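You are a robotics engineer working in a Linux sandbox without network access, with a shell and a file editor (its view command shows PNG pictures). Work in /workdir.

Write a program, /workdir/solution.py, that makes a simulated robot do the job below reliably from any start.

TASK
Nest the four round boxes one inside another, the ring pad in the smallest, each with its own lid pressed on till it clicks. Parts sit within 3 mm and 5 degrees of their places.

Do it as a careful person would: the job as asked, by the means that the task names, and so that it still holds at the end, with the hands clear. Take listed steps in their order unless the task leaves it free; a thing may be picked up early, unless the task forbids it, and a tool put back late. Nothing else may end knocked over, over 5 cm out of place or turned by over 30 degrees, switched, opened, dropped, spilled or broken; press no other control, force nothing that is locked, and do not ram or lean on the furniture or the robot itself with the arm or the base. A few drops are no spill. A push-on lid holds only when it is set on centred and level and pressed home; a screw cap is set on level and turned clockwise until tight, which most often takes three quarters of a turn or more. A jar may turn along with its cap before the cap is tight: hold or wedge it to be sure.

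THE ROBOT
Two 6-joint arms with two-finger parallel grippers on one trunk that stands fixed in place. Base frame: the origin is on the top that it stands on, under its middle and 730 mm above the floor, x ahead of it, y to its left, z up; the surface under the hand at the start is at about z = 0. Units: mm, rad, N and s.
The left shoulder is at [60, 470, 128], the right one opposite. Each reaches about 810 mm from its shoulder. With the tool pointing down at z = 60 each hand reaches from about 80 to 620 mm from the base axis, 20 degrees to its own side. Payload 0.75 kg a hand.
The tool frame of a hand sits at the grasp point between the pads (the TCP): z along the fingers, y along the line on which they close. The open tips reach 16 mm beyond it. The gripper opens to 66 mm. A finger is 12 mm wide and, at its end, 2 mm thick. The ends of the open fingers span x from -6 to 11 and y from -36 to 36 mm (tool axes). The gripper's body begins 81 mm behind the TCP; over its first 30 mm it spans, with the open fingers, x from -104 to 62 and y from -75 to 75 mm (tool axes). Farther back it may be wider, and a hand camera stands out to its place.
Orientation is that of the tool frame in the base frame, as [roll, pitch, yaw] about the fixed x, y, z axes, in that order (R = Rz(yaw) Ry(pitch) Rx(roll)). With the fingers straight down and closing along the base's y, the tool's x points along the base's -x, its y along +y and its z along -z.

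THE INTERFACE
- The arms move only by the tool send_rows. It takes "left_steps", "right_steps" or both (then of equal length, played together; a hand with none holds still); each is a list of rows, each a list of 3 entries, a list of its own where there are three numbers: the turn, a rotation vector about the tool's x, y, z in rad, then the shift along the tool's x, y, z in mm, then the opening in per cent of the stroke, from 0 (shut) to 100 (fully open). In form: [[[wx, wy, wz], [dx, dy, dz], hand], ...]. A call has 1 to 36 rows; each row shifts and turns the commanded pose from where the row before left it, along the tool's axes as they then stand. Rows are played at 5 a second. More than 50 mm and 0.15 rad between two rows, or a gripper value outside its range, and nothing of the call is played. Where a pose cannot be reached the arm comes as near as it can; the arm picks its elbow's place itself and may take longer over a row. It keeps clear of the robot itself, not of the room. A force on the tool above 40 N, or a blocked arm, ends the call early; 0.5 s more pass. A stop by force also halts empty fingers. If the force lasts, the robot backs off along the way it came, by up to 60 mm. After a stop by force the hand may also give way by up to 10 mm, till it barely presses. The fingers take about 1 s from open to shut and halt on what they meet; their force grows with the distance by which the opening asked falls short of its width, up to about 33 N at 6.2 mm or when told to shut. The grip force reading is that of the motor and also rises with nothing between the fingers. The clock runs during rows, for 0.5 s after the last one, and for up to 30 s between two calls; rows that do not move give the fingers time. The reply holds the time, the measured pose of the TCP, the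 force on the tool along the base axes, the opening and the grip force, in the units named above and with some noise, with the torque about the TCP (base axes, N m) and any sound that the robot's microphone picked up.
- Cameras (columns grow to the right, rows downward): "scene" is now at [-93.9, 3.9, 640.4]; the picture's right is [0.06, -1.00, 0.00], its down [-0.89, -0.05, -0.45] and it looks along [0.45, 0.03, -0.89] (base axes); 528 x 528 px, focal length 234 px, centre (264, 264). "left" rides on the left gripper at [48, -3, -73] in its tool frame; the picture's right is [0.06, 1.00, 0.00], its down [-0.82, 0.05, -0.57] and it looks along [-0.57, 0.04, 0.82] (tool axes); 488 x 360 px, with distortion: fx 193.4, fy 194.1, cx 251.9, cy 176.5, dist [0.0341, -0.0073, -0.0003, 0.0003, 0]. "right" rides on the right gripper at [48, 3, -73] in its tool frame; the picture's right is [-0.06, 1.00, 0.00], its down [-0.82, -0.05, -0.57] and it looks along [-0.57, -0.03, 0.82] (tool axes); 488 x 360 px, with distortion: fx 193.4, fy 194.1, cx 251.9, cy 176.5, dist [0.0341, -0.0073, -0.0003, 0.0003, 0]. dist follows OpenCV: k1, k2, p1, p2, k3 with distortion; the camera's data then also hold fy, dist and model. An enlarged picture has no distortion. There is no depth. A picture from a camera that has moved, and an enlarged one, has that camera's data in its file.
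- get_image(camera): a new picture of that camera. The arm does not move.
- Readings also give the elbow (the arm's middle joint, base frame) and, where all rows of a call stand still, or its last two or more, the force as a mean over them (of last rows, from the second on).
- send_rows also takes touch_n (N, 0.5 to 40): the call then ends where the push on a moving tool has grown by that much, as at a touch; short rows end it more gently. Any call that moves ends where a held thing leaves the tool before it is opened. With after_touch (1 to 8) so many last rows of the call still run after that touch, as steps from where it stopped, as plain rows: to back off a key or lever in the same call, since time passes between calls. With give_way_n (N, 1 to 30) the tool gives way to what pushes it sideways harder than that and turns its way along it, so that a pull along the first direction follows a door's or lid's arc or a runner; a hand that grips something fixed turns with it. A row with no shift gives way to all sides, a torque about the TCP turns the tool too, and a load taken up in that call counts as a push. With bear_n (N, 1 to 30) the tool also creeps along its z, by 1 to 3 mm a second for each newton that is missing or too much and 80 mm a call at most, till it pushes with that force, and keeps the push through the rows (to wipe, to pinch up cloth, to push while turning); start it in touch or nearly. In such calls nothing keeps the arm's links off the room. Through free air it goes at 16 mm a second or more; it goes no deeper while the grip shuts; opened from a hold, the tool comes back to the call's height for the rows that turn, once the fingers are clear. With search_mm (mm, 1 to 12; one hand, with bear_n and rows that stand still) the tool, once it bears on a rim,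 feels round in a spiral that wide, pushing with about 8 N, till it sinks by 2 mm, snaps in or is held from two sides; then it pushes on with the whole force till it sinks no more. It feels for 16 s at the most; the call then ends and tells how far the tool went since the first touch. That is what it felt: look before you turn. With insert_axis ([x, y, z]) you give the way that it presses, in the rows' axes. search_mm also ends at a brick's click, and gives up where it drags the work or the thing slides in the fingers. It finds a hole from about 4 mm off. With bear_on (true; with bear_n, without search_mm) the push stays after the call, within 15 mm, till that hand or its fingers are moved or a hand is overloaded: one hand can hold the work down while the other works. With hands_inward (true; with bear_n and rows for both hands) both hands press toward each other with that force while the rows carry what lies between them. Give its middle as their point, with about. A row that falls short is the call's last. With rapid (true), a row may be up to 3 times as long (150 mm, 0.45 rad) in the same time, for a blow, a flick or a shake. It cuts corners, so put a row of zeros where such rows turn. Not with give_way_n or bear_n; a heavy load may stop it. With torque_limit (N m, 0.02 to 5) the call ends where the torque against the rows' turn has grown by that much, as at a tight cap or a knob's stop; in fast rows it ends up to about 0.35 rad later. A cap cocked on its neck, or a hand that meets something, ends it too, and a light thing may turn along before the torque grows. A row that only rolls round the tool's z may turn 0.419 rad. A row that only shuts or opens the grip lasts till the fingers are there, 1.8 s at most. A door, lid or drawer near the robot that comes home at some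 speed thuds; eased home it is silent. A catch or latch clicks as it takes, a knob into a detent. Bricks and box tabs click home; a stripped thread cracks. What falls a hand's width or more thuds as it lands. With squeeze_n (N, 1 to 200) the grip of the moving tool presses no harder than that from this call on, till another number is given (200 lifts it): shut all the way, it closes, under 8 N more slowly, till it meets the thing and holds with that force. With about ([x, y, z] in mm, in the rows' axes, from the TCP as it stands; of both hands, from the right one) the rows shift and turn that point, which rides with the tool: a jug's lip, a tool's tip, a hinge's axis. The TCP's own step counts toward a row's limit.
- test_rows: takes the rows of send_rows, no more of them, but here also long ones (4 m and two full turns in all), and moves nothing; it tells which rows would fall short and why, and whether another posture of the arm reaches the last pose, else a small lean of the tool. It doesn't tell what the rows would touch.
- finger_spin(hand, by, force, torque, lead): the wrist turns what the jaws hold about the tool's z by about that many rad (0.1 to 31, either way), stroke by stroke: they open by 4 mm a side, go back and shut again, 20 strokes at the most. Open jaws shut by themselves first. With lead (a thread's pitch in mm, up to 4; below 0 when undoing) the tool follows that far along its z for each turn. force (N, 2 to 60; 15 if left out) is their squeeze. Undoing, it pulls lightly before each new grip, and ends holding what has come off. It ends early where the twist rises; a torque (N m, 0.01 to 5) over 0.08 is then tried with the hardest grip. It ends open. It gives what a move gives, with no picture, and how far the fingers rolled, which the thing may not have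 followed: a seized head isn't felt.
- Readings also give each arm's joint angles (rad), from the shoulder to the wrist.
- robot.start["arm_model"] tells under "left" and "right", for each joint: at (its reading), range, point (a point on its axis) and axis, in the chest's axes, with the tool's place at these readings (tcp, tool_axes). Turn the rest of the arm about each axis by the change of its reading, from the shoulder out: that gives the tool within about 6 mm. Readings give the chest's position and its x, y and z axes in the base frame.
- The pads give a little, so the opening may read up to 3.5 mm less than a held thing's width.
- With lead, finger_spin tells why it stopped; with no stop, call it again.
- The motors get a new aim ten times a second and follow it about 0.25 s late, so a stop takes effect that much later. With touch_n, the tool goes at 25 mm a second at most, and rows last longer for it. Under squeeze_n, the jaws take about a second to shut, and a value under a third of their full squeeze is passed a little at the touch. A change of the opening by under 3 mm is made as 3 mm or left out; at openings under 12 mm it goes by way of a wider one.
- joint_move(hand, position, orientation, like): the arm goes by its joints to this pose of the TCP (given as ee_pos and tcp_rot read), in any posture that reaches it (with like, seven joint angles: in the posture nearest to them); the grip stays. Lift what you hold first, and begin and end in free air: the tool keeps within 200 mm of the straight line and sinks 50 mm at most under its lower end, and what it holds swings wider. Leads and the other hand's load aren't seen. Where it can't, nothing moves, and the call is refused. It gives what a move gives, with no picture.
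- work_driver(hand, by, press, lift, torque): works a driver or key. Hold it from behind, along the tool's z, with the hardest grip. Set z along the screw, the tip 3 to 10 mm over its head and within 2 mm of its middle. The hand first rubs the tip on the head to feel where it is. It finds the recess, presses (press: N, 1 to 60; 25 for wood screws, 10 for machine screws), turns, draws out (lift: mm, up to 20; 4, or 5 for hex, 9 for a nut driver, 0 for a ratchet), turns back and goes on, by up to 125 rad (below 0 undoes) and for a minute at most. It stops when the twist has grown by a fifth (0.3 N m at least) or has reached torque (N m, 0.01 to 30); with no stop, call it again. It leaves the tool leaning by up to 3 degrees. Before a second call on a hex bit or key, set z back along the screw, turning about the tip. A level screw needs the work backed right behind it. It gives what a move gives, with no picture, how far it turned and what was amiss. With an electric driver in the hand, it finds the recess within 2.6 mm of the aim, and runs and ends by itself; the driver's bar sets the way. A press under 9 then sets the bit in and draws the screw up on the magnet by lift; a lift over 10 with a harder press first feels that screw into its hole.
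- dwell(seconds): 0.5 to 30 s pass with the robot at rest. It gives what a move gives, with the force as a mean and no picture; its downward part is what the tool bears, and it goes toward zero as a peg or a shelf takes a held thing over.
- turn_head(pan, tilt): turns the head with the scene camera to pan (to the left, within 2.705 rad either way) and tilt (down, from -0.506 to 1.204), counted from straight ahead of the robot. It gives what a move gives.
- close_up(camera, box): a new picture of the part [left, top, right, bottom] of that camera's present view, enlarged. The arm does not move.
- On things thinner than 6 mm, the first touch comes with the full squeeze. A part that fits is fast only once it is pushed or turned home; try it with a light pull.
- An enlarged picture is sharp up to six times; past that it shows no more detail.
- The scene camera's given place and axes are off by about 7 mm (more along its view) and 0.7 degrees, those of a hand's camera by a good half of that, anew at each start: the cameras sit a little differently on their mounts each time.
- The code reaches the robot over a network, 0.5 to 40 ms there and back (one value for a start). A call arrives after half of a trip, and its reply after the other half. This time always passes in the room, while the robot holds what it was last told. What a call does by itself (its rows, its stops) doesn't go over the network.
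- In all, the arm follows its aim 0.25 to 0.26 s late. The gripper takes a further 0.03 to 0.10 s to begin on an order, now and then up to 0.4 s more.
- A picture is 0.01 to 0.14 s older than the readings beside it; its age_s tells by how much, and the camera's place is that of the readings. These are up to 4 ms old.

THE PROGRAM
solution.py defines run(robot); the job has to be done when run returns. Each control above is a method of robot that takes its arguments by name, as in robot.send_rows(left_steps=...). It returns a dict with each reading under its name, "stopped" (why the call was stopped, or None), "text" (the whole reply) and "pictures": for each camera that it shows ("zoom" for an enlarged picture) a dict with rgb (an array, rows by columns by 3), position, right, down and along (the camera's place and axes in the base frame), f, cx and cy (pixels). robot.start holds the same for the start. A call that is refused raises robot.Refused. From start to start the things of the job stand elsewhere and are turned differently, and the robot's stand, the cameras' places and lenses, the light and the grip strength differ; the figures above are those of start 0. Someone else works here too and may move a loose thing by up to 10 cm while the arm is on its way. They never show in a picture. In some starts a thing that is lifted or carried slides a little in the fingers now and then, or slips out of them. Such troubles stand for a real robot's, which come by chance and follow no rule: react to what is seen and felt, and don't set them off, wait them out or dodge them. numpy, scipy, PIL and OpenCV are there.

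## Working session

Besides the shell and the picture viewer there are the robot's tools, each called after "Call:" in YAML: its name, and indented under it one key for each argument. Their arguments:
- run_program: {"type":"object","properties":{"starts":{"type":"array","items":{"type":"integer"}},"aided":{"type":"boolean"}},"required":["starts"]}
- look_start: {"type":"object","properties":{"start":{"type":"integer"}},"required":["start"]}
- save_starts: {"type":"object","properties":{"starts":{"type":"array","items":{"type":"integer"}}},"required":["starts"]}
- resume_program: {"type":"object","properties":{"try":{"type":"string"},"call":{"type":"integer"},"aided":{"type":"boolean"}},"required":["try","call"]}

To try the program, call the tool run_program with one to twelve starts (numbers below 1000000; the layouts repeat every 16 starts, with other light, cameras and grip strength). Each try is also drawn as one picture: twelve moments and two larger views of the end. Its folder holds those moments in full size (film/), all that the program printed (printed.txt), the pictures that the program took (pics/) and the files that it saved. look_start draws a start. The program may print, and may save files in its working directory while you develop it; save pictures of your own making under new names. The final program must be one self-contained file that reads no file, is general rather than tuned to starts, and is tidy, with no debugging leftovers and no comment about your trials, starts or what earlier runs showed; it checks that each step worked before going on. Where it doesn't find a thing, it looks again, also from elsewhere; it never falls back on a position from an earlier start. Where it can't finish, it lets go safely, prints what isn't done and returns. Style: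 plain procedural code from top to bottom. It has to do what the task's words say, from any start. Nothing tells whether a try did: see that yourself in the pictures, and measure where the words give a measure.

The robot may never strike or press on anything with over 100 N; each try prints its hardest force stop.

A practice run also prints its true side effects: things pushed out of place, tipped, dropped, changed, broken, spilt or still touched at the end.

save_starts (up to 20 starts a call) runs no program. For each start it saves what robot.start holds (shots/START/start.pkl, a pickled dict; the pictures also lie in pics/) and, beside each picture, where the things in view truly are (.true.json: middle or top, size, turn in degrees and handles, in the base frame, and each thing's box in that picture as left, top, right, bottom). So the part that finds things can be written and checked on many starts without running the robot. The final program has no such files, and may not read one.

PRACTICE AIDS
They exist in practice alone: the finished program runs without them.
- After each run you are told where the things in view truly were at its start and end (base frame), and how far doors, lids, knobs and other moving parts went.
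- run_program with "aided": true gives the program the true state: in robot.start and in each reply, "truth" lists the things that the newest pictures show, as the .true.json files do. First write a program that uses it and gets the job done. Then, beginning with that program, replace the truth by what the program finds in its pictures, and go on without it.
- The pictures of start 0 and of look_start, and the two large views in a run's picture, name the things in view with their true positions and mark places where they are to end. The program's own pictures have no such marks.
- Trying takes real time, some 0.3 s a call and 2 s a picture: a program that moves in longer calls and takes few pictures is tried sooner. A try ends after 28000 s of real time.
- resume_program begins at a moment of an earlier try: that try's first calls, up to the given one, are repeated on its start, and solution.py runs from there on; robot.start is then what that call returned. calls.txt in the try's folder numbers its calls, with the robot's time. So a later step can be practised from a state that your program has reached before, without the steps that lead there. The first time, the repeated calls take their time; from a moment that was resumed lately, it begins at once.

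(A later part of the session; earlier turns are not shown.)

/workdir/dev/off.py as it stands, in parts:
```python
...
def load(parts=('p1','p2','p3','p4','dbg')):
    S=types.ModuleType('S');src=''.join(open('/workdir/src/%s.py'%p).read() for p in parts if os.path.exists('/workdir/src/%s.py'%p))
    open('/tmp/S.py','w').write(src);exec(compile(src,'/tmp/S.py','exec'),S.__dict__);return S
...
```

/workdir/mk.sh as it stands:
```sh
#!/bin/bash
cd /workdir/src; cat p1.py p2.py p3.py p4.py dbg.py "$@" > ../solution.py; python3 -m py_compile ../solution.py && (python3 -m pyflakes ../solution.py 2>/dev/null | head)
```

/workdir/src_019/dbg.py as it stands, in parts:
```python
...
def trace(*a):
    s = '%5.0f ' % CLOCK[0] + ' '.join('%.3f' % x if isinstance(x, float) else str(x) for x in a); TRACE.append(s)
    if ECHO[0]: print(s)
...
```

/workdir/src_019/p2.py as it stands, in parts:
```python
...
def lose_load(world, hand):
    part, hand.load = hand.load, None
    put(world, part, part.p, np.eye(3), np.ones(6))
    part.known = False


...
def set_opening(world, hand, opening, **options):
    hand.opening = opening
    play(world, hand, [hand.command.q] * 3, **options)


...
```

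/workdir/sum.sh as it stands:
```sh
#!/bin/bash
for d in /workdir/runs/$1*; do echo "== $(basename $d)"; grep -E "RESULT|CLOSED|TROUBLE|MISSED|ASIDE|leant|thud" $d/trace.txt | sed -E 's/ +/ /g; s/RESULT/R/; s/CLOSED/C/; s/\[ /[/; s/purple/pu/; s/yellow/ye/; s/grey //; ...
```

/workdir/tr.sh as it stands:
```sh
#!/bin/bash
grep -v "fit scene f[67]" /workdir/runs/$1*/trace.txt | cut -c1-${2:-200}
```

Call:
run_program:
  starts: [101,102,103,104,105,106,107,108,109,110,111,112]
  aided: true

```text
start 101: the program ran to its end; ended at 439 s after 307 calls; force stops 0; side effects: none; picture: runs/020_start101/film.png
truly, at the start (base frame, mm): pink round box middle [170.0, -280.0, 45.0], turned -28.0 degrees; yellow round box middle [390.0, 170.0, 34.0], turned -90.0 degrees; purple round box middle [190.0, -120.0, 22.0], turned -90.0 degrees; ring pad middle [147.0, -23.0, 20.0], turned 41.0 degrees; teal round lid middle [219.0, 325.0, 28.0], turned 31.0 degrees; pink round lid middle [392.0, -256.0, 26.0], turned -48.0 degrees; yellow round lid middle [426.0, 288.0, 25.0], turned 28.0 degrees; purple round lid middle [405.0, -105.0, 23.0], turned -90.0 degrees; teal round box middle [295.0, 5.0, 57.0], turned -90.0 degrees; round box board middle [295.0, 5.0, 5.0], turned 90.0 degrees
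truly, at the end (base frame, mm): teal round lid middle [296.0, 7.0, 103.0], turned 11.0 degrees
Trying again: the purple lid is not where it should be

start 102: the program ran to its end; ended at 465 s after 319 calls; force stops 0; side effects: none; picture: runs/020_start102/film.png
truly, at the start (base frame, mm): pink round box middle [184.0, -282.0, 45.0], turned 88.0 degrees; yellow round box middle [450.0, 141.0, 34.0], turned 77.0 degrees; purple round box middle [159.0, -158.0, 22.0], turned 40.0 degrees; ring pad middle [175.0, 23.0, 20.0], turned 5.0 degrees; teal round lid middle [223.0, 302.0, 28.0], turned -56.0 degrees; pink round lid middle [353.0, -273.0, 26.0], turned 5.0 degrees; yellow round lid middle [441.0, 296.0, 25.0], turned 149.0 degrees; purple round lid middle [435.0, -95.0, 23.0], turned 74.0 degrees; teal round box middle [295.0, 5.0, 57.0], turned -90.0 degrees; round box board middle [295.0, 5.0, 5.0], turned 90.0 degrees
truly, at the end (base frame, mm): teal round lid middle [295.0, 5.0, 103.0], turned -73.0 degrees

start 103: the program ran to its end; ended at 538 s after 359 calls; force stops 0; side effects: none; picture: runs/020_start103/film.png
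truly, at the start (base frame, mm): pink round box middle [246.0, -269.0, 45.0], turned -157.0 degrees; yellow round box middle [479.0, 212.0, 34.0], turned -130.0 degrees; purple round box middle [206.0, 89.0, 22.0], turned 124.0 degrees; ring pad middle [230.0, -9.0, 20.0], turned 103.0 degrees; teal round lid middle [280.0, 344.0, 28.0], turned -42.0 degrees; pink round lid middle [432.0, -281.0, 25.0], turned 139.0 degrees; yellow round lid middle [486.0, 356.0, 23.0], turned -148.0 degrees; purple round lid middle [480.0, 79.0, 23.0], turned 104.0 degrees; teal round box middle [345.0, 55.0, 57.0], turned -90.0 degrees; round box board middle [345.0, 55.0, 5.0], turned 90.0 degrees
truly, at the end (base frame, mm): teal round lid middle [344.0, 54.0, 103.0], turned -68.0 degrees; teal round box middle [344.0, 54.0, 57.0], turned -91.0 degrees; round box board middle [345.0, 55.0, 5.0], turned 90.0 degrees

start 104: the program ran to its end; ended at 520 s after 341 calls; force stops 0; side effects: none; picture: runs/020_start104/film.png
truly, at the start (base frame, mm): pink round box middle [172.0, -287.0, 44.0], turned 177.0 degrees; yellow round box middle [460.0, 138.0, 34.0], turned -161.0 degrees; purple round box middle [219.0, -97.0, 22.0], turned -28.0 degrees; ring pad middle [230.0, -13.0, 20.0], turned -103.0 degrees; teal round lid middle [278.0, 210.0, 28.0], turned 81.0 degrees; pink round lid middle [334.0, -379.0, 26.0], turned -13.0 degrees; yellow round lid middle [467.0, 262.0, 25.0], turned -69.0 degrees; purple round lid middle [503.0, -159.0, 23.0], turned 27.0 degrees; teal round box middle [345.0, -45.0, 57.0], turned -90.0 degrees; round box board middle [345.0, -45.0, 5.0], turned 90.0 degrees
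truly, at the end (base frame, mm): teal round lid middle [345.0, -43.0, 103.0], turned 70.0 degrees; teal round box middle [345.0, -43.0, 57.0], turned -90.0 degrees; round box board middle [345.0, -45.0, 5.0], turned 90.0 degrees

start 105: the program ran to its end; ended at 554 s after 385 calls; force stops 0; side effects: none; picture: runs/020_start105/film.png
truly, at the start (base frame, mm): pink round box middle [204.0, -212.0, 45.0], turned 162.0 degrees; yellow round box middle [486.0, 155.0, 34.0], turned -7.0 degrees; purple round box middle [201.0, -93.0, 22.0], turned -114.0 degrees; ring pad middle [212.0, 9.0, 20.0], turned 126.0 degrees; teal round lid middle [270.0, 321.0, 28.0], turned -61.0 degrees; pink round lid middle [448.0, -273.0, 26.0], turned -54.0 degrees; yellow round lid middle [493.0, 330.0, 21.0], turned -35.0 degrees; purple round lid middle [495.0, -4.0, 23.0], turned -151.0 degrees; teal round box middle [345.0, 5.0, 57.0], turned -90.0 degrees; round box board middle [345.0, 5.0, 5.0], turned 90.0 degrees
truly, at the end (base frame, mm): teal round lid middle [346.0, 5.0, 103.0], turned -85.0 degrees
Trying again: the right arm was stopped: stopped in row 10 (right hand): the held thing left the tool; the commanded pose is now the measured one

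start 106: the program ran to its end; ended at 493 s after 336 calls; force stops 0; side effects: none; picture: runs/020_start106/film.png
truly, at the start (base frame, mm): pink round box middle [202.0, -271.0, 45.0], turned -104.0 degrees; yellow round box middle [420.0, 203.0, 34.0], turned 170.0 degrees; purple round box middle [160.0, 37.0, 22.0], turned -93.0 degrees; ring pad middle [170.0, 110.0, 20.0], turned -90.0 degrees; teal round lid middle [233.0, 240.0, 28.0], turned -90.0 degrees; pink round lid middle [373.0, -277.0, 26.0], turned -74.0 degrees; yellow round lid middle [403.0, 331.0, 25.0], turned -128.0 degrees; purple round lid middle [413.0, -57.0, 23.0], turned 2.0 degrees; teal round box middle [295.0, 5.0, 57.0], turned -90.0 degrees; round box board middle [295.0, 5.0, 5.0], turned 90.0 degrees
truly, at the end (base frame, mm): teal round lid middle [296.0, 5.0, 103.0], turned -100.0 degrees

start 107: the program ran to its end; ended at 549 s after 367 calls; force stops 0; side effects: none; picture: runs/020_start107/film.png
truly, at the start (base frame, mm): pink round box middle [213.0, -243.0, 45.0], turned -172.0 degrees; yellow round box middle [471.0, 153.0, 34.0], turned -4.0 degrees; purple round box middle [201.0, -62.0, 22.0], turned -113.0 degrees; ring pad middle [205.0, 10.0, 20.0], turned 138.0 degrees; teal round lid middle [268.0, 142.0, 28.0], turned -173.0 degrees; pink round lid middle [415.0, -232.0, 26.0], turned 21.0 degrees; yellow round lid middle [432.0, 289.0, 24.0], turned 4.0 degrees; purple round lid middle [497.0, -91.0, 23.0], turned 58.0 degrees; teal round box middle [345.0, -45.0, 57.0], turned -90.0 degrees; round box board middle [345.0, -45.0, 5.0], turned 90.0 degrees
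truly, at the end (base frame, mm): teal round lid middle [348.0, -42.0, 103.0], turned -175.0 degrees; teal round box middle [348.0, -42.0, 57.0], turned -91.0 degrees; round box board middle [345.0, -45.0, 5.0], turned 90.0 degrees

start 108: the program ran to its end; ended at 476 s after 324 calls; force stops 0; side effects: none; picture: runs/020_start108/film.png
truly, at the start (base frame, mm): pink round box middle [171.0, -289.0, 45.0], turned -91.0 degrees; yellow round box middle [438.0, 137.0, 34.0], turned -176.0 degrees; purple round box middle [155.0, -62.0, 22.0], turned -47.0 degrees; ring pad middle [170.0, 110.0, 20.0], turned -90.0 degrees; teal round lid middle [220.0, 304.0, 28.0], turned 39.0 degrees; pink round lid middle [430.0, -297.0, 24.0], turned 83.0 degrees; yellow round lid middle [450.0, 303.0, 23.0], turned 23.0 degrees; purple round lid middle [460.0, 38.0, 22.0], turned -144.0 degrees; teal round box middle [295.0, 5.0, 57.0], turned -90.0 degrees; round box board middle [295.0, 5.0, 5.0], turned 90.0 degrees
truly, at the end (base frame, mm): teal round lid middle [298.0, 5.0, 103.0], turned 21.0 degrees

start 109: the program ran to its end; ended at 512 s after 331 calls; force stops 0; side effects: none; picture: runs/020_start109/film.png
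truly, at the start (base frame, mm): pink round box middle [248.0, -228.0, 45.0], turned -13.0 degrees; yellow round box middle [384.0, 109.0, 34.0], turned -10.0 degrees; purple round box middle [214.0, -15.0, 22.0], turned 147.0 degrees; ring pad middle [220.0, 60.0, 20.0], turned -90.0 degrees; teal round lid middle [268.0, 269.0, 28.0], turned 11.0 degrees; pink round lid middle [453.0, -368.0, 25.0], turned 51.0 degrees; yellow round lid middle [471.0, 248.0, 25.0], turned -64.0 degrees; purple round lid middle [478.0, -80.0, 23.0], turned 81.0 degrees; teal round box middle [345.0, -45.0, 57.0], turned -90.0 degrees; round box board middle [345.0, -45.0, 5.0], turned 90.0 degrees
truly, at the end (base frame, mm): teal round lid middle [348.0, -44.0, 103.0], turned -6.0 degrees; teal round box middle [348.0, -44.0, 57.0], turned -92.0 degrees

start 110: the program ran to its end; ended at 478 s after 328 calls; force stops 0; side effects: none; picture: runs/020_start110/film.png
truly, at the start (base frame, mm): pink round box middle [127.0, -276.0, 44.0], turned 149.0 degrees; yellow round box middle [439.0, 66.0, 34.0], turned -23.0 degrees; purple round box middle [183.0, -140.0, 22.0], turned -117.0 degrees; ring pad middle [145.0, -15.0, 20.0], turned -152.0 degrees; teal round lid middle [217.0, 234.0, 28.0], turned -78.0 degrees; pink round lid middle [378.0, -177.0, 26.0], turned 98.0 degrees; yellow round lid middle [435.0, 235.0, 25.0], turned 123.0 degrees; purple round lid middle [260.0, -201.0, 23.0], turned 98.0 degrees; teal round box middle [295.0, 5.0, 57.0], turned -90.0 degrees; round box board middle [295.0, 5.0, 5.0], turned 90.0 degrees
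truly, at the end (base frame, mm): teal round lid middle [295.0, 5.0, 103.0], turned -85.0 degrees

start 111: the program ran to its end; ended at 565 s after 369 calls; force stops 0; side effects: none; picture: runs/020_start111/film.png
truly, at the start (base frame, mm): pink round box middle [182.0, -294.0, 45.0], turned -43.0 degrees; yellow round box middle [510.0, 117.0, 33.0], turned 24.0 degrees; purple round box middle [216.0, -152.0, 22.0], turned 16.0 degrees; ring pad middle [249.0, 67.0, 20.0], turned 167.0 degrees; teal round lid middle [283.0, 190.0, 28.0], turned -90.0 degrees; pink round lid middle [400.0, -295.0, 26.0], turned -5.0 degrees; yellow round lid middle [445.0, 230.0, 25.0], turned -90.0 degrees; purple round lid middle [480.0, -127.0, 23.0], turned -44.0 degrees; teal round box middle [345.0, -45.0, 57.0], turned -90.0 degrees; round box board middle [345.0, -45.0, 5.0], turned 90.0 degrees
truly, at the end (base frame, mm): teal round lid middle [345.0, -42.0, 103.0], turned -100.0 degrees; teal round box middle [345.0, -42.0, 57.0], turned -89.0 degrees; round box board middle [345.0, -45.0, 5.0], turned 90.0 degrees

start 112: the program ran to its end; ended at 488 s after 330 calls; force stops 0; side effects: none; picture: runs/020_start112/film.png
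truly, at the start (base frame, mm): pink round box middle [151.0, -274.0, 45.0], turned 17.0 degrees; yellow round box middle [401.0, 136.0, 34.0], turned -105.0 degrees; purple round box middle [118.0, -97.0, 22.0], turned 144.0 degrees; ring pad middle [100.0, -25.0, 20.0], turned -48.0 degrees; teal round lid middle [177.0, 292.0, 28.0], turned -169.0 degrees; pink round lid middle [354.0, -170.0, 26.0], turned 98.0 degrees; yellow round lid middle [348.0, 330.0, 25.0], turned 98.0 degrees; purple round lid middle [402.0, 10.0, 23.0], turned -98.0 degrees; teal round box middle [245.0, 5.0, 57.0], turned -90.0 degrees; round box board middle [245.0, 5.0, 5.0], turned 90.0 degrees
truly, at the end (base frame, mm): teal round lid middle [245.0, 6.0, 103.0], turned 179.0 degrees
Trying again: the purple lid is not where it should be
```

```bash
cd /workdir; cat > dev/tru.py <<'E'
import pickle,sys,glob,numpy as np
np.set_printoptions(precision=1,suppress=True,linewidth=200)
L=pickle.load(open(sorted(glob.glob('/workdir/runs/'+sys.argv[1]+'*'))[0]+'/log.pkl','rb'))
print([ (i,len(l['r'].get('truth') or [])) for i,l in enumerate(L)][:20]); print(L[0]['r']['truth'][:2])
E
python3 dev/tru.py 020; ./tr.sh 020_start105 170 | grep -v "   fit" | grep -B8 -A30 "left the tool" | cut -c1-190 | head -90
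```

```text
[(0, 10), (1, 10), (2, 10), (3, 10), (4, 8), (5, 8), (6, 8), (7, 8), (8, 8), (9, 10), (10, 10), (11, 10), (12, 10), (13, 8), (14, 10), (15, 10), (16, 10), (17, 10), (18, 10), (19, 10)]
[{'name': 'pink round box', 'centre': [170.0, -280.0, 45.0], 'size': [116.0, 116.0, 72.0], 'yaw': -28.0, 'tilt': 0, 'foot_top_z': [9.0, 81.0]}, {'name': 'yellow round box', 'centre': [390.0, 170.0, 34.0], 'size': [80.0, 80.0, 49.0], 'yaw': -90.0, 'tilt': 0, 'foot_top_z': [9.0, 58.0]}]
  370 PICK pink lid right lean 0.175 side 0 bearings 0.464 1.014 cost 1.172
  376    move l [331.3 452.2 184.3] short [-1.4 -0.7 -0.4] [ 5.4 -6.5  7.3 -3.3 -4.   5.1] F [ 5.7 -1.7  2. ] st 384
  380    move r [ 447.6 -276.9   93.6] short [-0.9  0.8 -0.6] [-1.2  0.1  1.7  8.6 -0.4 -6.3] F [-2.  -1.7 -1.5] st 433
  380    pink lid 77/79 [ 446.57 -277.04    8.99] axis [-0.  0.]
  383    move r [ 445.6 -277.2   60.3] short [ 1.   0.2 -0.3] [-1.1  4.6 -5.8  1.2  3.5 -3. ] F [1.4 1.3 1.2] st 420
  383    pink lid 71/71 [ 446.54 -277.12    8.99] axis [-0.  0.]
  385    move r [ 446.2 -277.2   34. ] short [ 0.3  0.1 -1.1] [-0.8  5.2 -4.4  1.9  3.7 -0.7] F [-1.1 -0.7  0.4] st 412
  387 gap 14.500 of 16.000
  390    TEXT 268 stopped in row 10 (right hand): the held thing left the tool; the commanded pose is now the measured one ['stopped in row 10 (right hand): the held thin
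  390 TROUBLE the right arm was stopped: stopped in row 10 (right hand): the held thing left the tool; the commanded pose is now the measured one
  396    move r [ 330.  -451.5  186.9] short [-0.   0.5 -2.9] [ 9.1 11.3 -0.3 -9.2  3.3  9.4] F [9.1 1.9 3.7] st 384
  397    dz pink lid 0.702 0.001
  397 STEP the lid on the pink box 1
  397 CHECKPOINT close_box_pink_1 call 274
  397 PICK pink lid right lean 0.175 side 0 bearings 0.470 1.013 cost 1.170
  401    move r [ 445.  -276.1   92.3] short [-1.5  1.3  0.7] [ 3.6 -1.6 -0.5  1.7  4.5  1.4] F [2.7 0.7 1.6] st 431
  401    pink lid 77/78 [ 443.5  -275.74    9.  ] axis [-0.  0.]
  403    move r [ 443.2 -275.6   59. ] short [ 0.3 -0.2  1. ] [ 1.  -1.7 -1.  -4.2  1.3  1.3] F [0.9 1.  0.7] st 418
  403    pink lid 68/70 [ 443.46 -275.68    9.  ] axis [-0.  0.]
  406    move r [ 442.9 -275.9   32.6] short [0.6 0.3 0.4] [ 1.   0.4 -1.9 -3.   0.1  3.2] F [-1.8  0.4  0.4] st 410
  407 gap 14.500 of 16.000
  410    move r [ 441.7 -277.    60.2] short [1.  1.3 2.4] [-0.3 -2.6 -4.3  4.6  0.8  0.1] F [ 4.7  1.4 -2.9] st 419
  410    pink lid 183/192 [ 442.52 -276.27   36.22] axis [-2.  6.] held [ 3.31 -0.33 23.76] [-168.    6.]
  416    move r [353.1   4.  143.6] short [-0.5  0.4 -0.3] [ 1.7  0.2  0.5 -1.7 -0.9 -1.9] F [5.4 8.  1.2] st 569
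  416    pink lid 142/180 [353.49   4.44 116.99] axis [5. 9.] held [ 3.97 -0.25 26.32] [-177.    8.]
  416    pink box 64/71 [356.5    5.91  12.01] axis [-0. -0.]
  419    move r [352.5   3.9 125.2] short [0.2 0.4 0.7] [ 1.   1.4 -4.7 -2.6  2.4  3.8] F [ 3.7  5.7 -0.1] st 560
  419    pink lid 127/145 [352.81   4.82  98.66] axis [1. 0.] held [ 3.92 -0.18 26.5 ] [-177.    9.]
  419    pink box 14/17 [356.47   5.94  12.01] axis [-0. -0.]
  421    move r [356.7   4.2 114.6] short [-0.6  1.   0.4] [ 2.3 -0.3 -0.6 -1.4 -1.9  5.1] F [-5.5 -9.  -4.4] st 558
  421    pink lid 130/145 [357.07   4.78  87.92] axis [ 0. -2.] held [ 3.97 -0.19 26.52] [-172.    8.]
  421    pink box 12/15 [356.41   5.91  12.01] axis [-0. -0.]
  423    move r [356.8   4.8 115.1] short [-0.7  0.6 -0. ] [ 1.   1.4 -2.4  1.7  1.9  4.8] F [ 9.3 14.   5.4] st 560
  425    move r [355.5   6.1 114.8] short [ 0.6 -0.8  0.3] [ 0.6 -1.5  1.6 -6.   0.1 -0.5] F [ 9.  14.2  4.8] st 560
  426    move r [355.7   4.2 113.7] short [0.4 1.1 1.4] [ 0.5  2.1 -8.1  0.   2.9  2.7] F [-1.5 -1.2 -3.1] st 560
  428    move r [356.    4.9 115.8] short [ 0.1  0.4 -0.7] [ 0.6  1.   0.6 -0.9 -2.5 -1.9] F [2.4 3.6 2.5] st 560
  431    move r [356.8   5.9 104.5] short [-0.7 -0.6 -0.9] [-0.4 -1.6  5.6  2.3 -2.1  1.5] F [3.9 4.  1.7] st 556
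  431 lid [ 0.76  0.55 -6.62]
  434    move r [356.4   6.1  95.1] short [-0.3 -0.7 -1.1] [ 0.6 -2.1  7.3 -2.1 -4.1 -0.9] F [-5.2 -5.8 -1.7] st 552
  434 lid [  0.31   0.79 -16.03]
```

```bash
cd /workdir; cat > dev/tru.py <<'E'
import pickle,sys,glob,numpy as np
np.set_printoptions(precision=0,suppress=True,linewidth=200)
pairs=[('ring pad','purple round box'),('purple round box','yellow round box'),('purple round lid','yellow round box'),('yellow round box','pink round box'),('yellow round lid','pink round box'),('pink round box','teal round box'),('pink round lid','teal round box')]
for d in sorted(glob.glob('/workdir/runs/'+sys.argv[1]+'*')):
    L=pickle.load(open(d+'/log.pkl','rb'))
    last={}; teal=[]
    for l in L:
        if not l['r'].get('pictures'): continue
        T={t['name']:t for t in l['r'].get('truth') or []}
        if 'teal round box' in T: teal.append((l['r']['time'],T['teal round box']['centre'][:2]))
        for a,b in pairs:
            if a in T and b in T: last[a]=(l['r']['time'],np.array(T[a]['centre'])-T[b]['centre'],T[a]['tilt'])
    print(d[-3:],' | '.join('%s@%d %s t%d'%(a[:2]+a.split()[-1][0],*last[a]) for a,b in pairs if a in last))
    ch=[(round(t),(np.array(p)-teal[0][1]).astype(int).tolist()) for (t,p),(_,q) in zip(teal[1:],teal) if p!=q]
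    print('      teal',ch)
E
python3 dev/tru.py 020; ./sum.sh 020 | cut -c1-700
```

```text
== 020_start101
 65 R pad [-0.1 -0.22 -0. ] 0.000| 70 TROUBLE the pu lid is not where it should be| 120 C pu lid [-1.12 -1.44 -0.07] 0.000| 156 R pi box [8.2 -0.85 0.05] 0.000| 198 R ye box [8.17 3.34 0.04] 0.000| 242 R pu lid [-0.73 -0.17 0.04] 0.000| 291 C ye lid [-0.01 1.59 -0.04] 0.000| 312 R ye lid [-0.03 0.49 0.02] 0.000| 359 C pi lid [-0.14 -0.46 -0.01] 0.000| 382 R pi lid [0.28 -0.03 0.03] 0.000| 432 C te lid [0.12 0.69 -0.12] 0.000|
== 020_start102
 67 R pad [0.31 -0.79 -0.01] 0.000| 112 C pu lid [0.19 -0.69 -0.04] 0.000| 150 R pi box [8.92 -1.19 0.03] 0.000| 193 R ye box [8.67 1.77 0.05] 0.000| 242 R pu lid [0.19 -0.35 0.07] 0.000| 296 C ye lid [-0.83 0.47 -0.03] 0.000| 335 R ye lid [0.43 -0.2 -0.01] 0.000| 385 C pi lid [0.52 -0.57 -0.07] 0.000| 407 R pi lid [0.23 0.57 -0.02] 0.000| 458 C te lid [-0.46 0.11 -0.07] 0.000|
== 020_start103
 73 R pad [0.24 -0.57 -0. ] 0.000| 124 C pu lid [-0.5 0.65 -0.03] 0.000| 124 ASIDE pi box [220. -40. 9.] 3.644| 217 R pi box [8.82 2.23 -0. ] 0.000| 252 R ye box [10.66 7.86 -0.01] 0.000| 256 R ye box [10.78 7.81 0.01] 0.000| 272 R ye box [2.69 3.82 0.02] 0.000| 314 R pu lid [0.26 0.81 0.07] 0.000| 362 C ye lid [-0.28 0.09 -0.07] 0.000| 382 R ye lid [-0.21 -0.12 -0.05] 0.000| 440 C pi lid [0.23 -0.36 -0.01] 0.000| 487 R pi lid [-0.04 0.32 0.01] 0.000| 532 C te lid [-1.31 0.96 -0.11] 0.000|
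== 020_start104
 71 R pad [0.32 -0.54 -0. ] 0.000| 116 C pu lid [-1.05 -1.8 -0.07] 0.000| 154 R pi box [-5.16 7.08 0.07] 0.000| 154 ASIDE ye box [220. 20. 9.] 3.862| 250 R ye box [8.97 -1.68 0.04] 0.000| 286 R pu lid [0.53 0.16 0.1 ] 0.000| 341 C ye lid [0.05 -0.22 -0.06] 0.000| 376 R ye lid [0.08 -0.27 -0.02] 0.000| 427 C pi lid [0.37 0.19 -0.01] 0.000| 458 R pi lid [0.34 -0.26 0.04] 0.000| 513 C te lid [-0.68 1.77 -0.08] 0.000|
== 020_start105
 64 R pad [0.05 -0.47 0. ] 0.000| 117 C pu lid [0.07 1.01 -0.04] 0.000| 154 R pi box [9.43 3.39 0.03] 0.000| 197 R ye box [12. 0.4 0.04] 0.000| 203 R ye box [12.04 0.43 0.02] 0.000| 219 R ye box [1.71 -0.62 0.02] 0.000| 272 R pu lid [-0.5 1.32 0.07] 0.000| 303 R pu lid [-0.07 1.03 0.1 ] 0.000| 348 C ye lid [0.25 -0.22 -0.01] 0.000| 370 R ye lid [-0.32 -0.07 -0.02] 0.000| 390 TROUBLE the right arm was stopped: stopped in row 10 (right hand): the held thing left the tool; the comm| 446 C pi lid [0.57 0.06 -0.04] 0.000| 484 R pi lid [1.4 -0.28 0.04] 0.000| 501 R pi lid [-0.01 -0.03 0.05] 0.000| 547 C te lid [-0.12 -0.39 -0.13] 0.000|
== 020_start106
 73 R pad [-0.23 0.87 0. ] 0.000| 133 C pu lid [-0.17 -1.65 -0.01] 0.000| 171 R pi box [-6.11 6.15 0.04] 0.000| 211 R ye box [8.71 0.91 0.01] 0.000| 268 R pu lid [-0.06 0.11 0.06] 0.000| 317 C ye lid [0.22 -0.19 -0.01] 0.000| 357 R ye lid [-0.12 -0.36 0.03] 0.000| 403 C pi lid [0.56 0.13 0.03] 0.000| 435 R pi lid [-0.66 0.06 0.05] 0.000| 486 C te lid [-0.44 -0.01 -0.1 ] 0.000|
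== 020_start107
 72 R pad [0.04 -0.04 0.01] 0.000| 117 C pu lid [0.05 -0.53 -0.04] 0.000| 161 R pi box [-4.66 6.86 0.05] 0.000| 161 ASIDE ye box [200. 20. 9.] 4.650| 256 R ye box [7.64 -4.7 0.04] 0.000| 294 R pu lid [-0.12 -0.64 0.06] 0.000| 352 C ye lid [-0.86 0.85 -0.04] 0.000| 383 R ye lid [0.29 -0.23 -0.01] 0.000| 419 C pi lid [-0.27 -0.01 -0. ] 0.000| 460 R pi lid [0.69 0.98 0.03] 0.000| 493 R pi lid [0.56 0.25 0.05] 0.000| 542 C te lid [-0.97 1.26 -0.02] 0.000|
== 020_start108
 78 R pad [-0.22 0.52 -0. ] 0.000| 126 C pu lid [0.36 0.39 -0.04] 0.000| 170 R pi box [-6.06 6.74 0.01] 0.000| 211 R ye box [8.49 5.27 0.06] 0.000| 252 R pu lid [-0.86 0.32 0.05] 0.000| 300 C ye lid [-0.82 0.87 -0.04] 0.000| 328 R ye lid [0.6 -0.09 -0.01] 0.000| 382 C pi lid [-0. -0.29 -0.02] 0.000| 422 R pi lid [0.66 -0.11 0.02] 0.000| 470 C te lid [1.87 -0.43 -0.12] 0.000|
== 020_start109
 72 R pad [-0.06 -0.05 0. ] 0.000| 123 C pu lid [0.93 0.3 -0. ] 0.000| 160 R pi box [-4.87 7.47 0.04] 0.000| 160 ASIDE ye box [260. 60. 9.] 3.577| 256 R ye box [8.95 -2.99 0.03] 0.000| 296 R pu lid [0.08 0.2 0.08] 0.000| 348 C ye lid [-0. 0.57 -0.02] 0.000| 376 R ye lid [0.4 0.54 -0.04] 0.000| 424 C pi lid [0.74 0.35 0. ] 0.000| 455 R pi lid [-0.46 -0.56 0.01] 0.000| 504 C te lid [-0.11 -0.09 -0.06] 0.000|
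== 020_start110
 64 R pad [0.63 -0.65 -0. ] 0.000| 113 C pu lid [-0.16 -0.98 -0.04] 0.000| 151 R pi box [9.2 -0.51 0.07] 0.000| 197 R ye box [-6.82 -7.17 0.05] 0.000| 250 R pu lid [0.48 -0.37 0.07] 0.000| 298 C ye lid [-0.37 -0.12 -0.06] 0.000| 325 R ye lid [-0.19 -0.21 -0.02] 0.000| 387 C pi lid [0.31 -2.21 -0.06] 0.000| 420 R pi lid [-0.18 -0.03 0.03] 0.000| 471 C te lid [0.19 -0.24 -0.08] 0.000|
== 020_start111
 75 R pad [-0.49 -1.01 -0. ] 0.000| 119 C pu lid [-1.06 -0.67 -0.06] 0.000| 161 R pi box [8.38 -2.1 0.08] 0.000| 161 ASIDE ye box [220. 20. 9.] 4.826| 258 R ye box [11.63 3.64 0.04] 0.000| 263 R ye box [11.63 3.73 0.02] 0.000| 279 R ye box [2.92 -0.92 0. ] 0.000| 321 R pu lid [-0.1 -0.7 0.07] 0.000| 373 C ye lid [0.21 -0.05 -0.05] 0.000| 421 R ye lid [-0.31 -0.14 -0.03] 0.000| 466 C pi lid [-0.14 -0.16 -0.03] 0.000| 494 R pi lid [-0.1 -0.12 0.04] 0.000| 557 C te lid [-0.81 1.11 -0.08] 0.000|
== 020_start112
 69 R pad [-0.03 0.04 0. ] 0.000| 76 TROUBLE the pu lid is not where it should be| 127 C pu lid [-0.7 -0.37 -0.06] 0.000| 165 R pi box [-8.18 5.62 0.02] 0.000| 206 R ye box [8.69 2.63 0.04] 0.000| 255 R pu lid [-0.55 -0.65 0.06] 0.000| 311 C ye lid [0.9 -1.23 -0.02] 0.000| 339 R ye lid [0.56 0.35 -0.02] 0.000| 394 C pi lid [-0.13 -0.59 -0.03] 0.000| 424 R pi lid [-0.02 0.3 0.01] 0.000| 481 C te lid [-0.44 0.69 -0.07] 0.000|Traceback (most recent call last):
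  File "/workdir/dev/tru.py", line 10, in <module>
    if 'teal round box' in T: teal.append((l['r']['time'],T['teal round box']['centre'][:2]))
                                           ~~~~~~^^^^^^^^
KeyError: 'time'
```

```bash
cd /workdir; python3 - <<'E'
s=open('dev/tru.py').read()
s=s.replace("    for l in L:\n","    now=0\n    for l in L:\n        now=l['r'].get('time',now)\n").replace("l['r']['time']","now")
open('dev/tru.py','w').write(s)
E
python3 dev/tru.py 020
```

```text
101 rip@431 [0. 0. 0.] t0 | pub@431 [ 0.  0. -8.] t0 | pul@431 [0. 0. 8.] t0 | yeb@431 [ 0.  1. -9.] t0 | yel@431 [ 0.  1. 18.] t0 | pib@431 [ 0. -1. -9.] t0 | pil@431 [ 0. -1. 27.] t0
      teal [(156, [0, 1]), (432, [1, 2])]
102 rip@458 [ 0. -1.  0.] t0 | pub@458 [ 0.  0. -8.] t0 | pul@458 [0. 0. 8.] t0 | yeb@458 [ 1.  0. -9.] t0 | yel@458 [ 1.  0. 18.] t0 | pib@458 [ 0.  1. -9.] t0 | pil@458 [ 0.  1. 27.] t0
      teal []
103 rip@531 [0. 0. 0.] t0 | pub@531 [ 0.  1. -8.] t0 | pul@393 [-1.  1.  7.] t0 | yeb@531 [-1.  0. -9.] t0 | yel@531 [-1.  0. 18.] t0 | pib@531 [ 1.  0. -9.] t0 | pil@531 [ 1.  0. 27.] t0
      teal [(217, [0, -2]), (532, [-1, -1])]
104 rip@512 [ 0. -1.  0.] t0 | pub@512 [ 1.  0. -8.] t0 | pul@512 [1. 0. 8.] t0 | yeb@512 [ 0.  0. -9.] t0 | yel@512 [ 0.  0. 18.] t0 | pib@512 [ 0.  0. -9.] t0 | pil@512 [ 0.  0. 27.] t0
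      teal [(154, [1, 0]), (250, [0, 0]), (458, [1, 1]), (513, [0, 2])]
105 rip@546 [-1. -1.  0.] t0 | pub@546 [ 0.  1. -8.] t0 | pul@546 [0. 1. 8.] t0 | yeb@546 [ 0. -1. -9.] t0 | yel@546 [ 0. -1. 18.] t0 | pib@546 [ 0.  0. -9.] t0 | pil@546 [ 0.  0. 27.] t0
      teal [(547, [1, 0])]
106 rip@486 [-1.  1.  0.] t0 | pub@486 [ 0.  1. -8.] t0 | pul@486 [0. 1. 8.] t0 | yeb@486 [ 0. -1. -9.] t0 | yel@486 [ 0. -1. 18.] t0 | pib@486 [-1.  1. -9.] t0 | pil@486 [-1.  1. 27.] t0
      teal [(171, [1, 0])]
107 rip@541 [0. 0. 0.] t0 | pub@541 [-1. -1. -8.] t0 | pul@541 [-1. -1.  8.] t0 | yeb@541 [ 0.  1. -9.] t0 | yel@541 [ 0.  1. 18.] t0 | pib@541 [ 1.  0. -9.] t0 | pil@541 [ 1.  0. 27.] t0
      teal [(161, [4, 0]), (256, [3, 1]), (460, [3, 2]), (493, [4, 2]), (542, [3, 3])]
108 rip@469 [0. 1. 0.] t0 | pub@469 [-1.  0. -8.] t0 | pul@469 [-1.  0.  8.] t0 | yeb@469 [ 1.  0. -9.] t0 | yel@469 [ 1.  0. 18.] t0 | pib@469 [ 0.  0. -9.] t0 | pil@469 [ 0.  0. 27.] t0
      teal [(170, [1, 0]), (470, [3, 0])]
109 rip@503 [ 0. -1.  0.] t0 | pub@503 [ 0.  0. -8.] t0 | pul@503 [0. 0. 8.] t0 | yeb@503 [ 0.  1. -9.] t0 | yel@503 [ 0.  1. 18.] t0 | pib@503 [-1. -1. -9.] t0 | pil@503 [-1. -1. 27.] t0
      teal [(160, [2, 1]), (504, [3, 1])]
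110 rip@470 [ 0. -1.  0.] t0 | pub@470 [ 1.  0. -8.] t0 | pul@470 [1. 0. 8.] t0 | yeb@470 [-1.  0. -9.] t0 | yel@470 [-1.  0. 18.] t0 | pib@470 [ 0.  0. -9.] t0 | pil@470 [ 0.  0. 27.] t0
      teal []
111 rip@556 [ 0. -1.  0.] t0 | pub@556 [-1.  0. -8.] t0 | pul@556 [-1.  0.  8.] t0 | yeb@556 [ 0.  0. -9.] t0 | yel@556 [ 0.  0. 18.] t0 | pib@556 [ 0.  0. -9.] t0 | pil@556 [ 0.  0. 27.] t0
      teal [(161, [0, 1]), (321, [0, 2]), (557, [0, 3])]
112 rip@480 [0. 0. 0.] t0 | pub@480 [ 1. -1. -8.] t0 | pul@480 [ 1. -1.  8.] t0 | yeb@480 [ 0.  1. -9.] t0 | yel@480 [ 0.  1. 18.] t0 | pib@480 [ 0.  0. -9.] t0 | pil@480 [ 0.  0. 27.] t0
      teal [(481, [0, 1])]
```

```bash
cd /workdir; cat > dev/slide.py <<'E'
import re,sys,glob,numpy as np
for pat in sys.argv[1:]:
  for d in sorted(glob.glob('/workdir/runs/'+pat+'*')):
    out=[];prev=None
    try: lines=open(d+'/trace.txt').read().splitlines()
    except: continue
    for l in lines:
        if 'PICK' in l: prev=None
        if 'left the tool' in l and 'TEXT' in l: out.append('OUT@'+l.split()[0])
        m=re.match(r'\s*(\d+)\s+(\w+ \w+) (\d+)/(\d+) .*held \[(.*?)\] \[(.*?)\]',l)
        if m:
            v=np.array(m[5].split(),float); a=np.array(m[6].split(),float)
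            if prev is not None and (np.linalg.norm(v-prev[0])>1.6 or np.linalg.norm(a-prev[1])>40): out.append('%s@%s %s %s'%(m[2],m[1],(v-prev[0]).round(1),(a-prev[1]).round()))
            prev=v,a
    if out: print(d[-12:],'; '.join(out))
E
python3 dev/slide.py 017 018 019 020
```

```text
/017_start33 pink lid@398 [ 0.8 -0.1  3.8] [-1.  4.]
/017_start37 grey pad@54 [0.8 0.1 2.8] [13.  0.]
/018_start52 pink lid@402 [0.5 0.2 2.4] [-4.  3.]
/019_start63 teal lid@476 [ 2.1 -0.5  3.9] [ -6. -12.]
020_start103 yellow lid@338 [-0.  -0.2  3.7] [10. -3.]
020_start105 purple lid@90 [4.4 0.1 1.7] [-8.  4.]; OUT@390; pink lid@416 [0.7 0.1 2.6] [-9.  2.]
020_start107 purple lid@94 [-1.  -0.   5.6] [ 8. -1.]; pink lid@408 [0.  0.2 2.3] [1. 5.]
020_start108 purple lid@103 [ 1.2 -0.1  1.9] [-8. -0.]
020_start112 pink box@149 [1.4 0.3 3.4] [-1.  5.]; pink box@152 [-0.4 -1.   2.4] [-3.  1.]
```

```bash
cd /workdir; cat > src/x4.py <<'E'


_check_load = check_load; _N = [0]; _RNG = [None]
def check_load(world, hand, others=(), reach=4):
    if _RNG[0] is None:
        _RNG[0] = np.random.default_rng(int(abs(world.robot.start['pictures']['scene']['position'][0]) * 1000) + int(world.robot.start['pictures']['scene']['rgb'].sum()) % 1000)
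    _check_load(world, hand, others, reach)
    if _N[0] < 5 and world.repeats < 2 and _RNG[0].random() < 0.11:
        _N[0] += 1
        if not others:
            trace('TROUBLE-INJECT drop', hand.load.name, hand.load.p)
            set_opening(world, hand, hand.grasp.release); lose_load(world, hand)
            raise RuntimeError('injected drop')
        trace('TROUBLE-INJECT error', hand.load.name, hand.load.p)
        raise RuntimeError('injected error')
E
./mk.sh x4.py && python3 -c "import solution; print('ok')"
```

```text
ok
```

Call:
run_program:
  starts: [113,114,115,116,117,118,119,120]
  aided: true

```text
start 113: the program ran to its end; ended at 696 s after 461 calls; force stops 0; side effects: none; picture: runs/021_start113/film.png
truly, at the start (base frame, mm): pink round box middle [147.0, -266.0, 45.0], turned -121.0 degrees; yellow round box middle [440.0, 147.0, 34.0], turned 15.0 degrees; purple round box middle [143.0, -8.0, 22.0], turned -97.0 degrees; ring pad middle [169.0, 77.0, 20.0], turned 113.0 degrees; teal round lid middle [223.0, 299.0, 28.0], turned 69.0 degrees; pink round lid middle [393.0, -229.0, 26.0], turned 81.0 degrees; yellow round lid middle [412.0, 284.0, 25.0], turned 29.0 degrees; purple round lid middle [446.0, -8.0, 23.0], turned 94.0 degrees; teal round box middle [295.0, 5.0, 57.0], turned -90.0 degrees; round box board middle [295.0, 5.0, 5.0], turned 90.0 degrees
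truly, at the end (base frame, mm): teal round lid middle [295.0, 5.0, 103.0], turned 54.0 degrees
Trying again: injected error
Trying again: injected drop
Trying again: injected error
Trying again: injected drop
Trying again: injected error
Trying again: the left arm was stopped: stopped in row 9 (left hand): the held thing left the tool; the commanded pose is now the measured one

start 114: the program ran to its end; ended at 666 s after 429 calls; force stops 0; side effects: none; picture: runs/021_start114/film.png
truly, at the start (base frame, mm): pink round box middle [249.0, -391.0, 43.0], turned 157.0 degrees; yellow round box middle [486.0, 102.0, 34.0], turned 10.0 degrees; purple round box middle [204.0, -128.0, 22.0], turned 159.0 degrees; ring pad middle [237.0, 45.0, 20.0], turned 89.0 degrees; teal round lid middle [289.0, 256.0, 28.0], turned -72.0 degrees; pink round lid middle [484.0, -298.0, 26.0], turned -35.0 degrees; yellow round lid middle [480.0, 264.0, 23.0], turned -47.0 degrees; purple round lid middle [306.0, -182.0, 23.0], turned -19.0 degrees; teal round box middle [345.0, -45.0, 57.0], turned -90.0 degrees; round box board middle [345.0, -45.0, 5.0], turned 90.0 degrees
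truly, at the end (base frame, mm): teal round lid middle [345.0, -43.0, 103.0], turned -90.0 degrees; teal round box middle [345.0, -43.0, 57.0], turned -89.0 degrees; round box board middle [345.0, -45.0, 5.0], turned 90.0 degrees
Trying again: injected drop
Trying again: injected drop
Trying again: injected drop
Trying again: injected error
Trying again: injected drop

start 115: the program ran to its end; ended at 443 s after 311 calls; force stops 0; side effects: none; picture: runs/021_start115/film.png
truly, at the start (base frame, mm): pink round box middle [136.0, -297.0, 45.0], turned 104.0 degrees; yellow round box middle [459.0, 117.0, 33.0], turned 103.0 degrees; purple round box middle [196.0, -159.0, 22.0], turned -119.0 degrees; ring pad middle [183.0, 91.0, 20.0], turned 167.0 degrees; teal round lid middle [233.0, 240.0, 28.0], turned -90.0 degrees; pink round lid middle [400.0, -288.0, 26.0], turned 35.0 degrees; yellow round lid middle [429.0, 346.0, 21.0], turned 129.0 degrees; purple round lid middle [432.0, 8.0, 23.0], turned 28.0 degrees; teal round box middle [295.0, 5.0, 57.0], turned -90.0 degrees; round box board middle [295.0, 5.0, 5.0], turned 90.0 degrees
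truly, at the end (base frame, mm): teal round lid middle [295.0, 5.0, 103.0], turned -100.0 degrees

start 116: the program ran to its end; ended at 639 s after 425 calls; force stops 0; side effects: none; picture: runs/021_start116/film.png
truly, at the start (base frame, mm): pink round box middle [173.0, -255.0, 45.0], turned 161.0 degrees; yellow round box middle [449.0, 114.0, 34.0], turned 92.0 degrees; purple round box middle [151.0, -38.0, 22.0], turned 177.0 degrees; ring pad middle [149.0, 58.0, 20.0], turned 69.0 degrees; teal round lid middle [233.0, 240.0, 28.0], turned -90.0 degrees; pink round lid middle [387.0, -182.0, 26.0], turned 103.0 degrees; yellow round lid middle [393.0, 354.0, 22.0], turned 113.0 degrees; purple round lid middle [366.0, -337.0, 20.0], turned -168.0 degrees; teal round box middle [295.0, 5.0, 57.0], turned -90.0 degrees; round box board middle [295.0, 5.0, 5.0], turned 90.0 degrees
truly, at the end (base frame, mm): teal round lid middle [295.0, 6.0, 103.0], turned -101.0 degrees
Trying again: injected error
Trying again: injected drop
Trying again: injected error
Trying again: injected drop
Trying again: injected error

start 117: the program ran to its end; ended at 673 s after 448 calls; force stops 0; side effects: none; picture: runs/021_start117/film.png
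truly, at the start (base frame, mm): pink round box middle [170.0, -280.0, 45.0], turned -28.0 degrees; yellow round box middle [390.0, 170.0, 34.0], turned -90.0 degrees; purple round box middle [190.0, -120.0, 22.0], turned -90.0 degrees; ring pad middle [147.0, -23.0, 20.0], turned 41.0 degrees; teal round lid middle [219.0, 325.0, 28.0], turned 31.0 degrees; pink round lid middle [392.0, -256.0, 26.0], turned -48.0 degrees; yellow round lid middle [426.0, 288.0, 25.0], turned 28.0 degrees; purple round lid middle [405.0, -105.0, 23.0], turned -90.0 degrees; teal round box middle [295.0, 5.0, 57.0], turned -90.0 degrees; round box board middle [295.0, 5.0, 5.0], turned 90.0 degrees
truly, at the end (base frame, mm): teal round lid middle [295.0, 6.0, 103.0], turned 10.0 degrees
Trying again: injected error
Trying again: injected drop
Trying again: injected error
Trying again: injected error

start 118: the program ran to its end; ended at 700 s after 447 calls; force stops 0; side effects: none; picture: runs/021_start118/film.png
truly, at the start (base frame, mm): pink round box middle [184.0, -282.0, 45.0], turned 88.0 degrees; yellow round box middle [450.0, 141.0, 34.0], turned 77.0 degrees; purple round box middle [159.0, -158.0, 22.0], turned 40.0 degrees; ring pad middle [175.0, 23.0, 20.0], turned 5.0 degrees; teal round lid middle [223.0, 302.0, 28.0], turned -56.0 degrees; pink round lid middle [353.0, -273.0, 26.0], turned 5.0 degrees; yellow round lid middle [441.0, 296.0, 25.0], turned 149.0 degrees; purple round lid middle [435.0, -95.0, 23.0], turned 74.0 degrees; teal round box middle [295.0, 5.0, 57.0], turned -90.0 degrees; round box board middle [295.0, 5.0, 5.0], turned 90.0 degrees
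truly, at the end (base frame, mm): teal round lid middle [294.0, 6.0, 103.0], turned -74.0 degrees
Trying again: injected error
Trying again: injected drop
Trying again: injected error
Trying again: injected error
Trying again: injected drop

start 119: the program ran to its end; ended at 717 s after 458 calls; force stops 0; side effects: none; picture: runs/021_start119/film.png
truly, at the start (base frame, mm): pink round box middle [246.0, -269.0, 45.0], turned -157.0 degrees; yellow round box middle [479.0, 212.0, 34.0], turned -130.0 degrees; purple round box middle [206.0, 89.0, 22.0], turned 124.0 degrees; ring pad middle [230.0, -9.0, 20.0], turned 103.0 degrees; teal round lid middle [280.0, 344.0, 28.0], turned -42.0 degrees; pink round lid middle [432.0, -281.0, 25.0], turned 139.0 degrees; yellow round lid middle [486.0, 356.0, 23.0], turned -148.0 degrees; teal round box middle [345.0, 55.0, 57.0], turned -90.0 degrees; round box board middle [345.0, 55.0, 5.0], turned 90.0 degrees
truly, at the end (base frame, mm): teal round lid middle [344.0, 51.0, 103.0], turned -68.0 degrees; teal round box middle [344.0, 51.0, 57.0], turned -92.0 degrees; round box board middle [345.0, 55.0, 5.0], turned 90.0 degrees
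Trying again: injected drop
Trying again: injected error
Trying again: injected error
Trying again: injected error
Trying again: injected drop

start 120: the program ran to its end; ended at 695 s after 432 calls; force stops 0; side effects: none; picture: runs/021_start120/film.png
truly, at the start (base frame, mm): pink round box middle [172.0, -287.0, 44.0], turned 177.0 degrees; yellow round box middle [460.0, 138.0, 34.0], turned -161.0 degrees; purple round box middle [219.0, -97.0, 22.0], turned -28.0 degrees; ring pad middle [230.0, -13.0, 20.0], turned -103.0 degrees; teal round lid middle [278.0, 210.0, 28.0], turned 81.0 degrees; pink round lid middle [334.0, -379.0, 26.0], turned -13.0 degrees; yellow round lid middle [467.0, 262.0, 25.0], turned -69.0 degrees; purple round lid middle [503.0, -159.0, 23.0], turned 27.0 degrees; teal round box middle [345.0, -45.0, 57.0], turned -90.0 degrees; round box board middle [345.0, -45.0, 5.0], turned 90.0 degrees
truly, at the end (base frame, mm): teal round lid middle [346.0, -45.0, 103.0], turned 70.0 degrees; teal round box middle [346.0, -45.0, 57.0], turned -90.0 degrees; round box board middle [345.0, -45.0, 5.0], turned 90.0 degrees
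Trying again: injected error
Trying again: injected drop
Trying again: injected drop
```

```bash
cd /workdir; ./mk.sh; python3 dev/tru.py 021; for d in runs/021*; do echo $d; grep -E "INJECT|ASIDE|left the tool.*TEXT|TEXT.*left the tool|MISSED|thud" $d/trace.txt | sed -E 's/ +/ /g; s/TROUBLE-INJECT//' | cut -c1-70 | tr '\n' '|'; echo; done; python3 dev/slide.py 021
```

```text
113 rip@688 [0. 0. 0.] t0 | pub@688 [-1.  1. -8.] t0 | pul@688 [-1.  1.  8.] t0 | yeb@688 [ 0.  0. -9.] t0 | yel@688 [ 0.  0. 18.] t0 | pib@688 [ 0.  0. -9.] t0 | pil@688 [ 0.  0. 27.] t0
      teal []
114 rip@658 [ 0. -1.  0.] t0 | pub@658 [ 0.  0. -8.] t0 | pul@658 [0. 0. 8.] t0 | yeb@658 [ 0.  0. -9.] t0 | yel@658 [ 0.  0. 18.] t0 | pib@658 [ 0.  0. -9.] t0 | pil@658 [ 0.  0. 27.] t0
      teal [(213, [0, 1]), (607, [0, 2])]
115 rip@436 [ 0. -1.  0.] t0 | pub@436 [ 0.  1. -8.] t0 | pul@436 [0. 1. 8.] t0 | yeb@436 [ 0.  0. -9.] t0 | yel@436 [ 0.  0. 18.] t0 | pib@436 [ 0.  0. -9.] t0 | pil@436 [ 0.  0. 27.] t0
      teal []
116 rip@632 [-1.  1.  0.] t0 | pub@632 [ 0.  0. -8.] t0 | pul@632 [0. 0. 8.] t0 | yeb@632 [ 0.  1. -9.] t0 | yel@632 [ 0.  1. 18.] t0 | pib@632 [ 0.  0. -9.] t0 | pil@632 [ 0.  0. 27.] t0
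      teal [(632, [0, 1])]
117 rip@665 [-1. -1.  0.] t0 | pub@665 [ 1.  0. -8.] t0 | pul@665 [1. 0. 8.] t0 | yeb@665 [ 0.  1. -9.] t0 | yel@665 [ 0.  1. 18.] t0 | pib@665 [ 0.  0. -9.] t0 | pil@665 [ 0.  0. 27.] t0
      teal [(232, [0, 1])]
118 rip@693 [-1. -1.  0.] t0 | pub@693 [ 0. -1. -8.] t0 | pul@693 [ 0. -1.  8.] t0 | yeb@693 [ 0.  2. -9.] t0 | yel@693 [ 0.  2. 18.] t0 | pib@693 [ 1.  0. -9.] t0 | pil@693 [ 1.  0. 27.] t0
      teal [(693, [-1, 1])]
119 rip@710 [-1. -1.  0.] t0 | pub@710 [ 0.  0. -8.] t0 | pul@513 [0. 0. 7.] t0 | yeb@710 [-1.  0. -9.] t0 | yel@710 [-1.  0. 18.] t0 | pib@710 [ 1.  0. -9.] t0 | pil@710 [ 1.  0. 27.] t0
      teal [(247, [-1, -3]), (673, [0, -4]), (711, [-1, -4])]
120 rip@687 [-1.  0.  0.] t0 | pub@687 [ 0. -1. -8.] t0 | pul@687 [ 0. -1.  8.] t0 | yeb@687 [ 0.  0. -9.] t0 | yel@687 [ 0.  0. 18.] t0 | pib@687 [-1.  0. -9.] t0 | pil@687 [-1.  0. 27.] t0
      teal [(531, [0, 1]), (687, [1, 0])]
runs/021_start113
 63  error grey pad [144.04 -7.61 49.23]| 73 ASIDE grey pad [340. 300. 9.] 1.097| 199  drop pink box [ 144.21 -268.37 37.73]| 315  error purple lid [312.91 4.53 89.57]| 324 ASIDE purple lid [340. 240. 24.05] 1.256| 399  drop yellow lid [412.94 284.88 38.04]| 460  error yellow lid [314.37 5.4 53.64]| 469 ASIDE yellow lid [360. 300. 44.2] 0.970| 629 TEXT 415 stopped in row 9 (left hand): the held thing left the to| 688 MISSED teal lid 30 88|
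runs/021_start114
 46  drop grey pad [239.71 49.65 41.35]| 75  drop grey pad [239.35 50.13 38.73]| 213 ASIDE yellow box [220. 20. 9.] 4.204| 326  drop purple lid [ 206.3 -125.44 53.38]| 451  error yellow lid [364.83 -43.33 54.42]| 460 ASIDE yellow lid [ 320. -340. 44.2] 0.755| 531  drop pink lid [ 489.09 -291.55 38.97]|
runs/021_start115

runs/021_start116
 227  error purple lid [298.4 6.94 138.19]| 235 ASIDE purple lid [360. 280. 24.05] 1.057| 306  drop yellow lid [397.86 349.48 35.51]| 338  error yellow lid [295.91 8.06 79.52]| 346 ASIDE yellow lid [360. 300. 9.] 0.953| 531  drop teal lid [236.51 239.75 38. ]| 564  error teal lid [297.89 3.14 119.92]| 571 ASIDE teal lid [340. 300. 9.] 0.939|
runs/021_start117
 135  error pink box [307.74 0.74 16.06]| 146 ASIDE pink box [ 260. -280. 9.] 1.352| 185  drop pink box [ 261.97 -277.11 38.86]| 268  error yellow box [317. 3.63 36.49]| 278 ASIDE yellow box [340. 260. 9.] 1.315| 329  error yellow box [317.54 3.84 20.18]| 338 ASIDE yellow box [340. 260. 9.] 1.313|
runs/021_start118
 95  error purple lid [ 157.3 -157.49 70.98]| 106 ASIDE purple lid [ 260. -220. 9.] 1.407| 183  drop pink box [ 180.7 -281.93 37.2 ]| 309  error purple lid [312.84 4.22 90.88]| 318 ASIDE purple lid [ 240. -300. 24.05] 1.067| 427  error yellow lid [312. 5.51 78.79]| 435 ASIDE yellow lid [360. 300. 9.] 0.991| 470  drop yellow lid [360.83 300.79 38.46]|
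runs/021_start119
 98  drop purple lid [480.46 79.66 38.03]| 153 ASIDE pink box [220. -40. 9.] 3.631| 274  error yellow box [358.25 58.49 35.72]| 282 ASIDE yellow box [400. 300. 9.] 1.149| 360  error purple lid [357.27 59.14 90.08]| 368 ASIDE purple lid [400. 340. 24.05] 0.804| 526  error pink lid [348.64 53.28 120.24]| 535 ASIDE pink lid [ 320. -240. 9.] 2.187| 570  drop pink lid [ 319.57 -241.49 38.2 ]|
runs/021_start120
 94  error purple lid [215.45 -92.67 51.36]| 105 ASIDE purple lid [ 440. -340. 9.] 1.003| 208 ASIDE yellow box [220. 20. 9.] 3.868| 242  drop yellow box [456.72 141.97 40.88]| 250 ASIDE yellow box [220. 20. 9.] 4.014| 280  drop yellow box [455.42 139.97 41.97]| 288 ASIDE yellow box [220. 20. 9.] 3.998|
021_start113 OUT@629
021_start120 purple lid@94 [-0.8 -0.  -1.2] [46.  0.]
```

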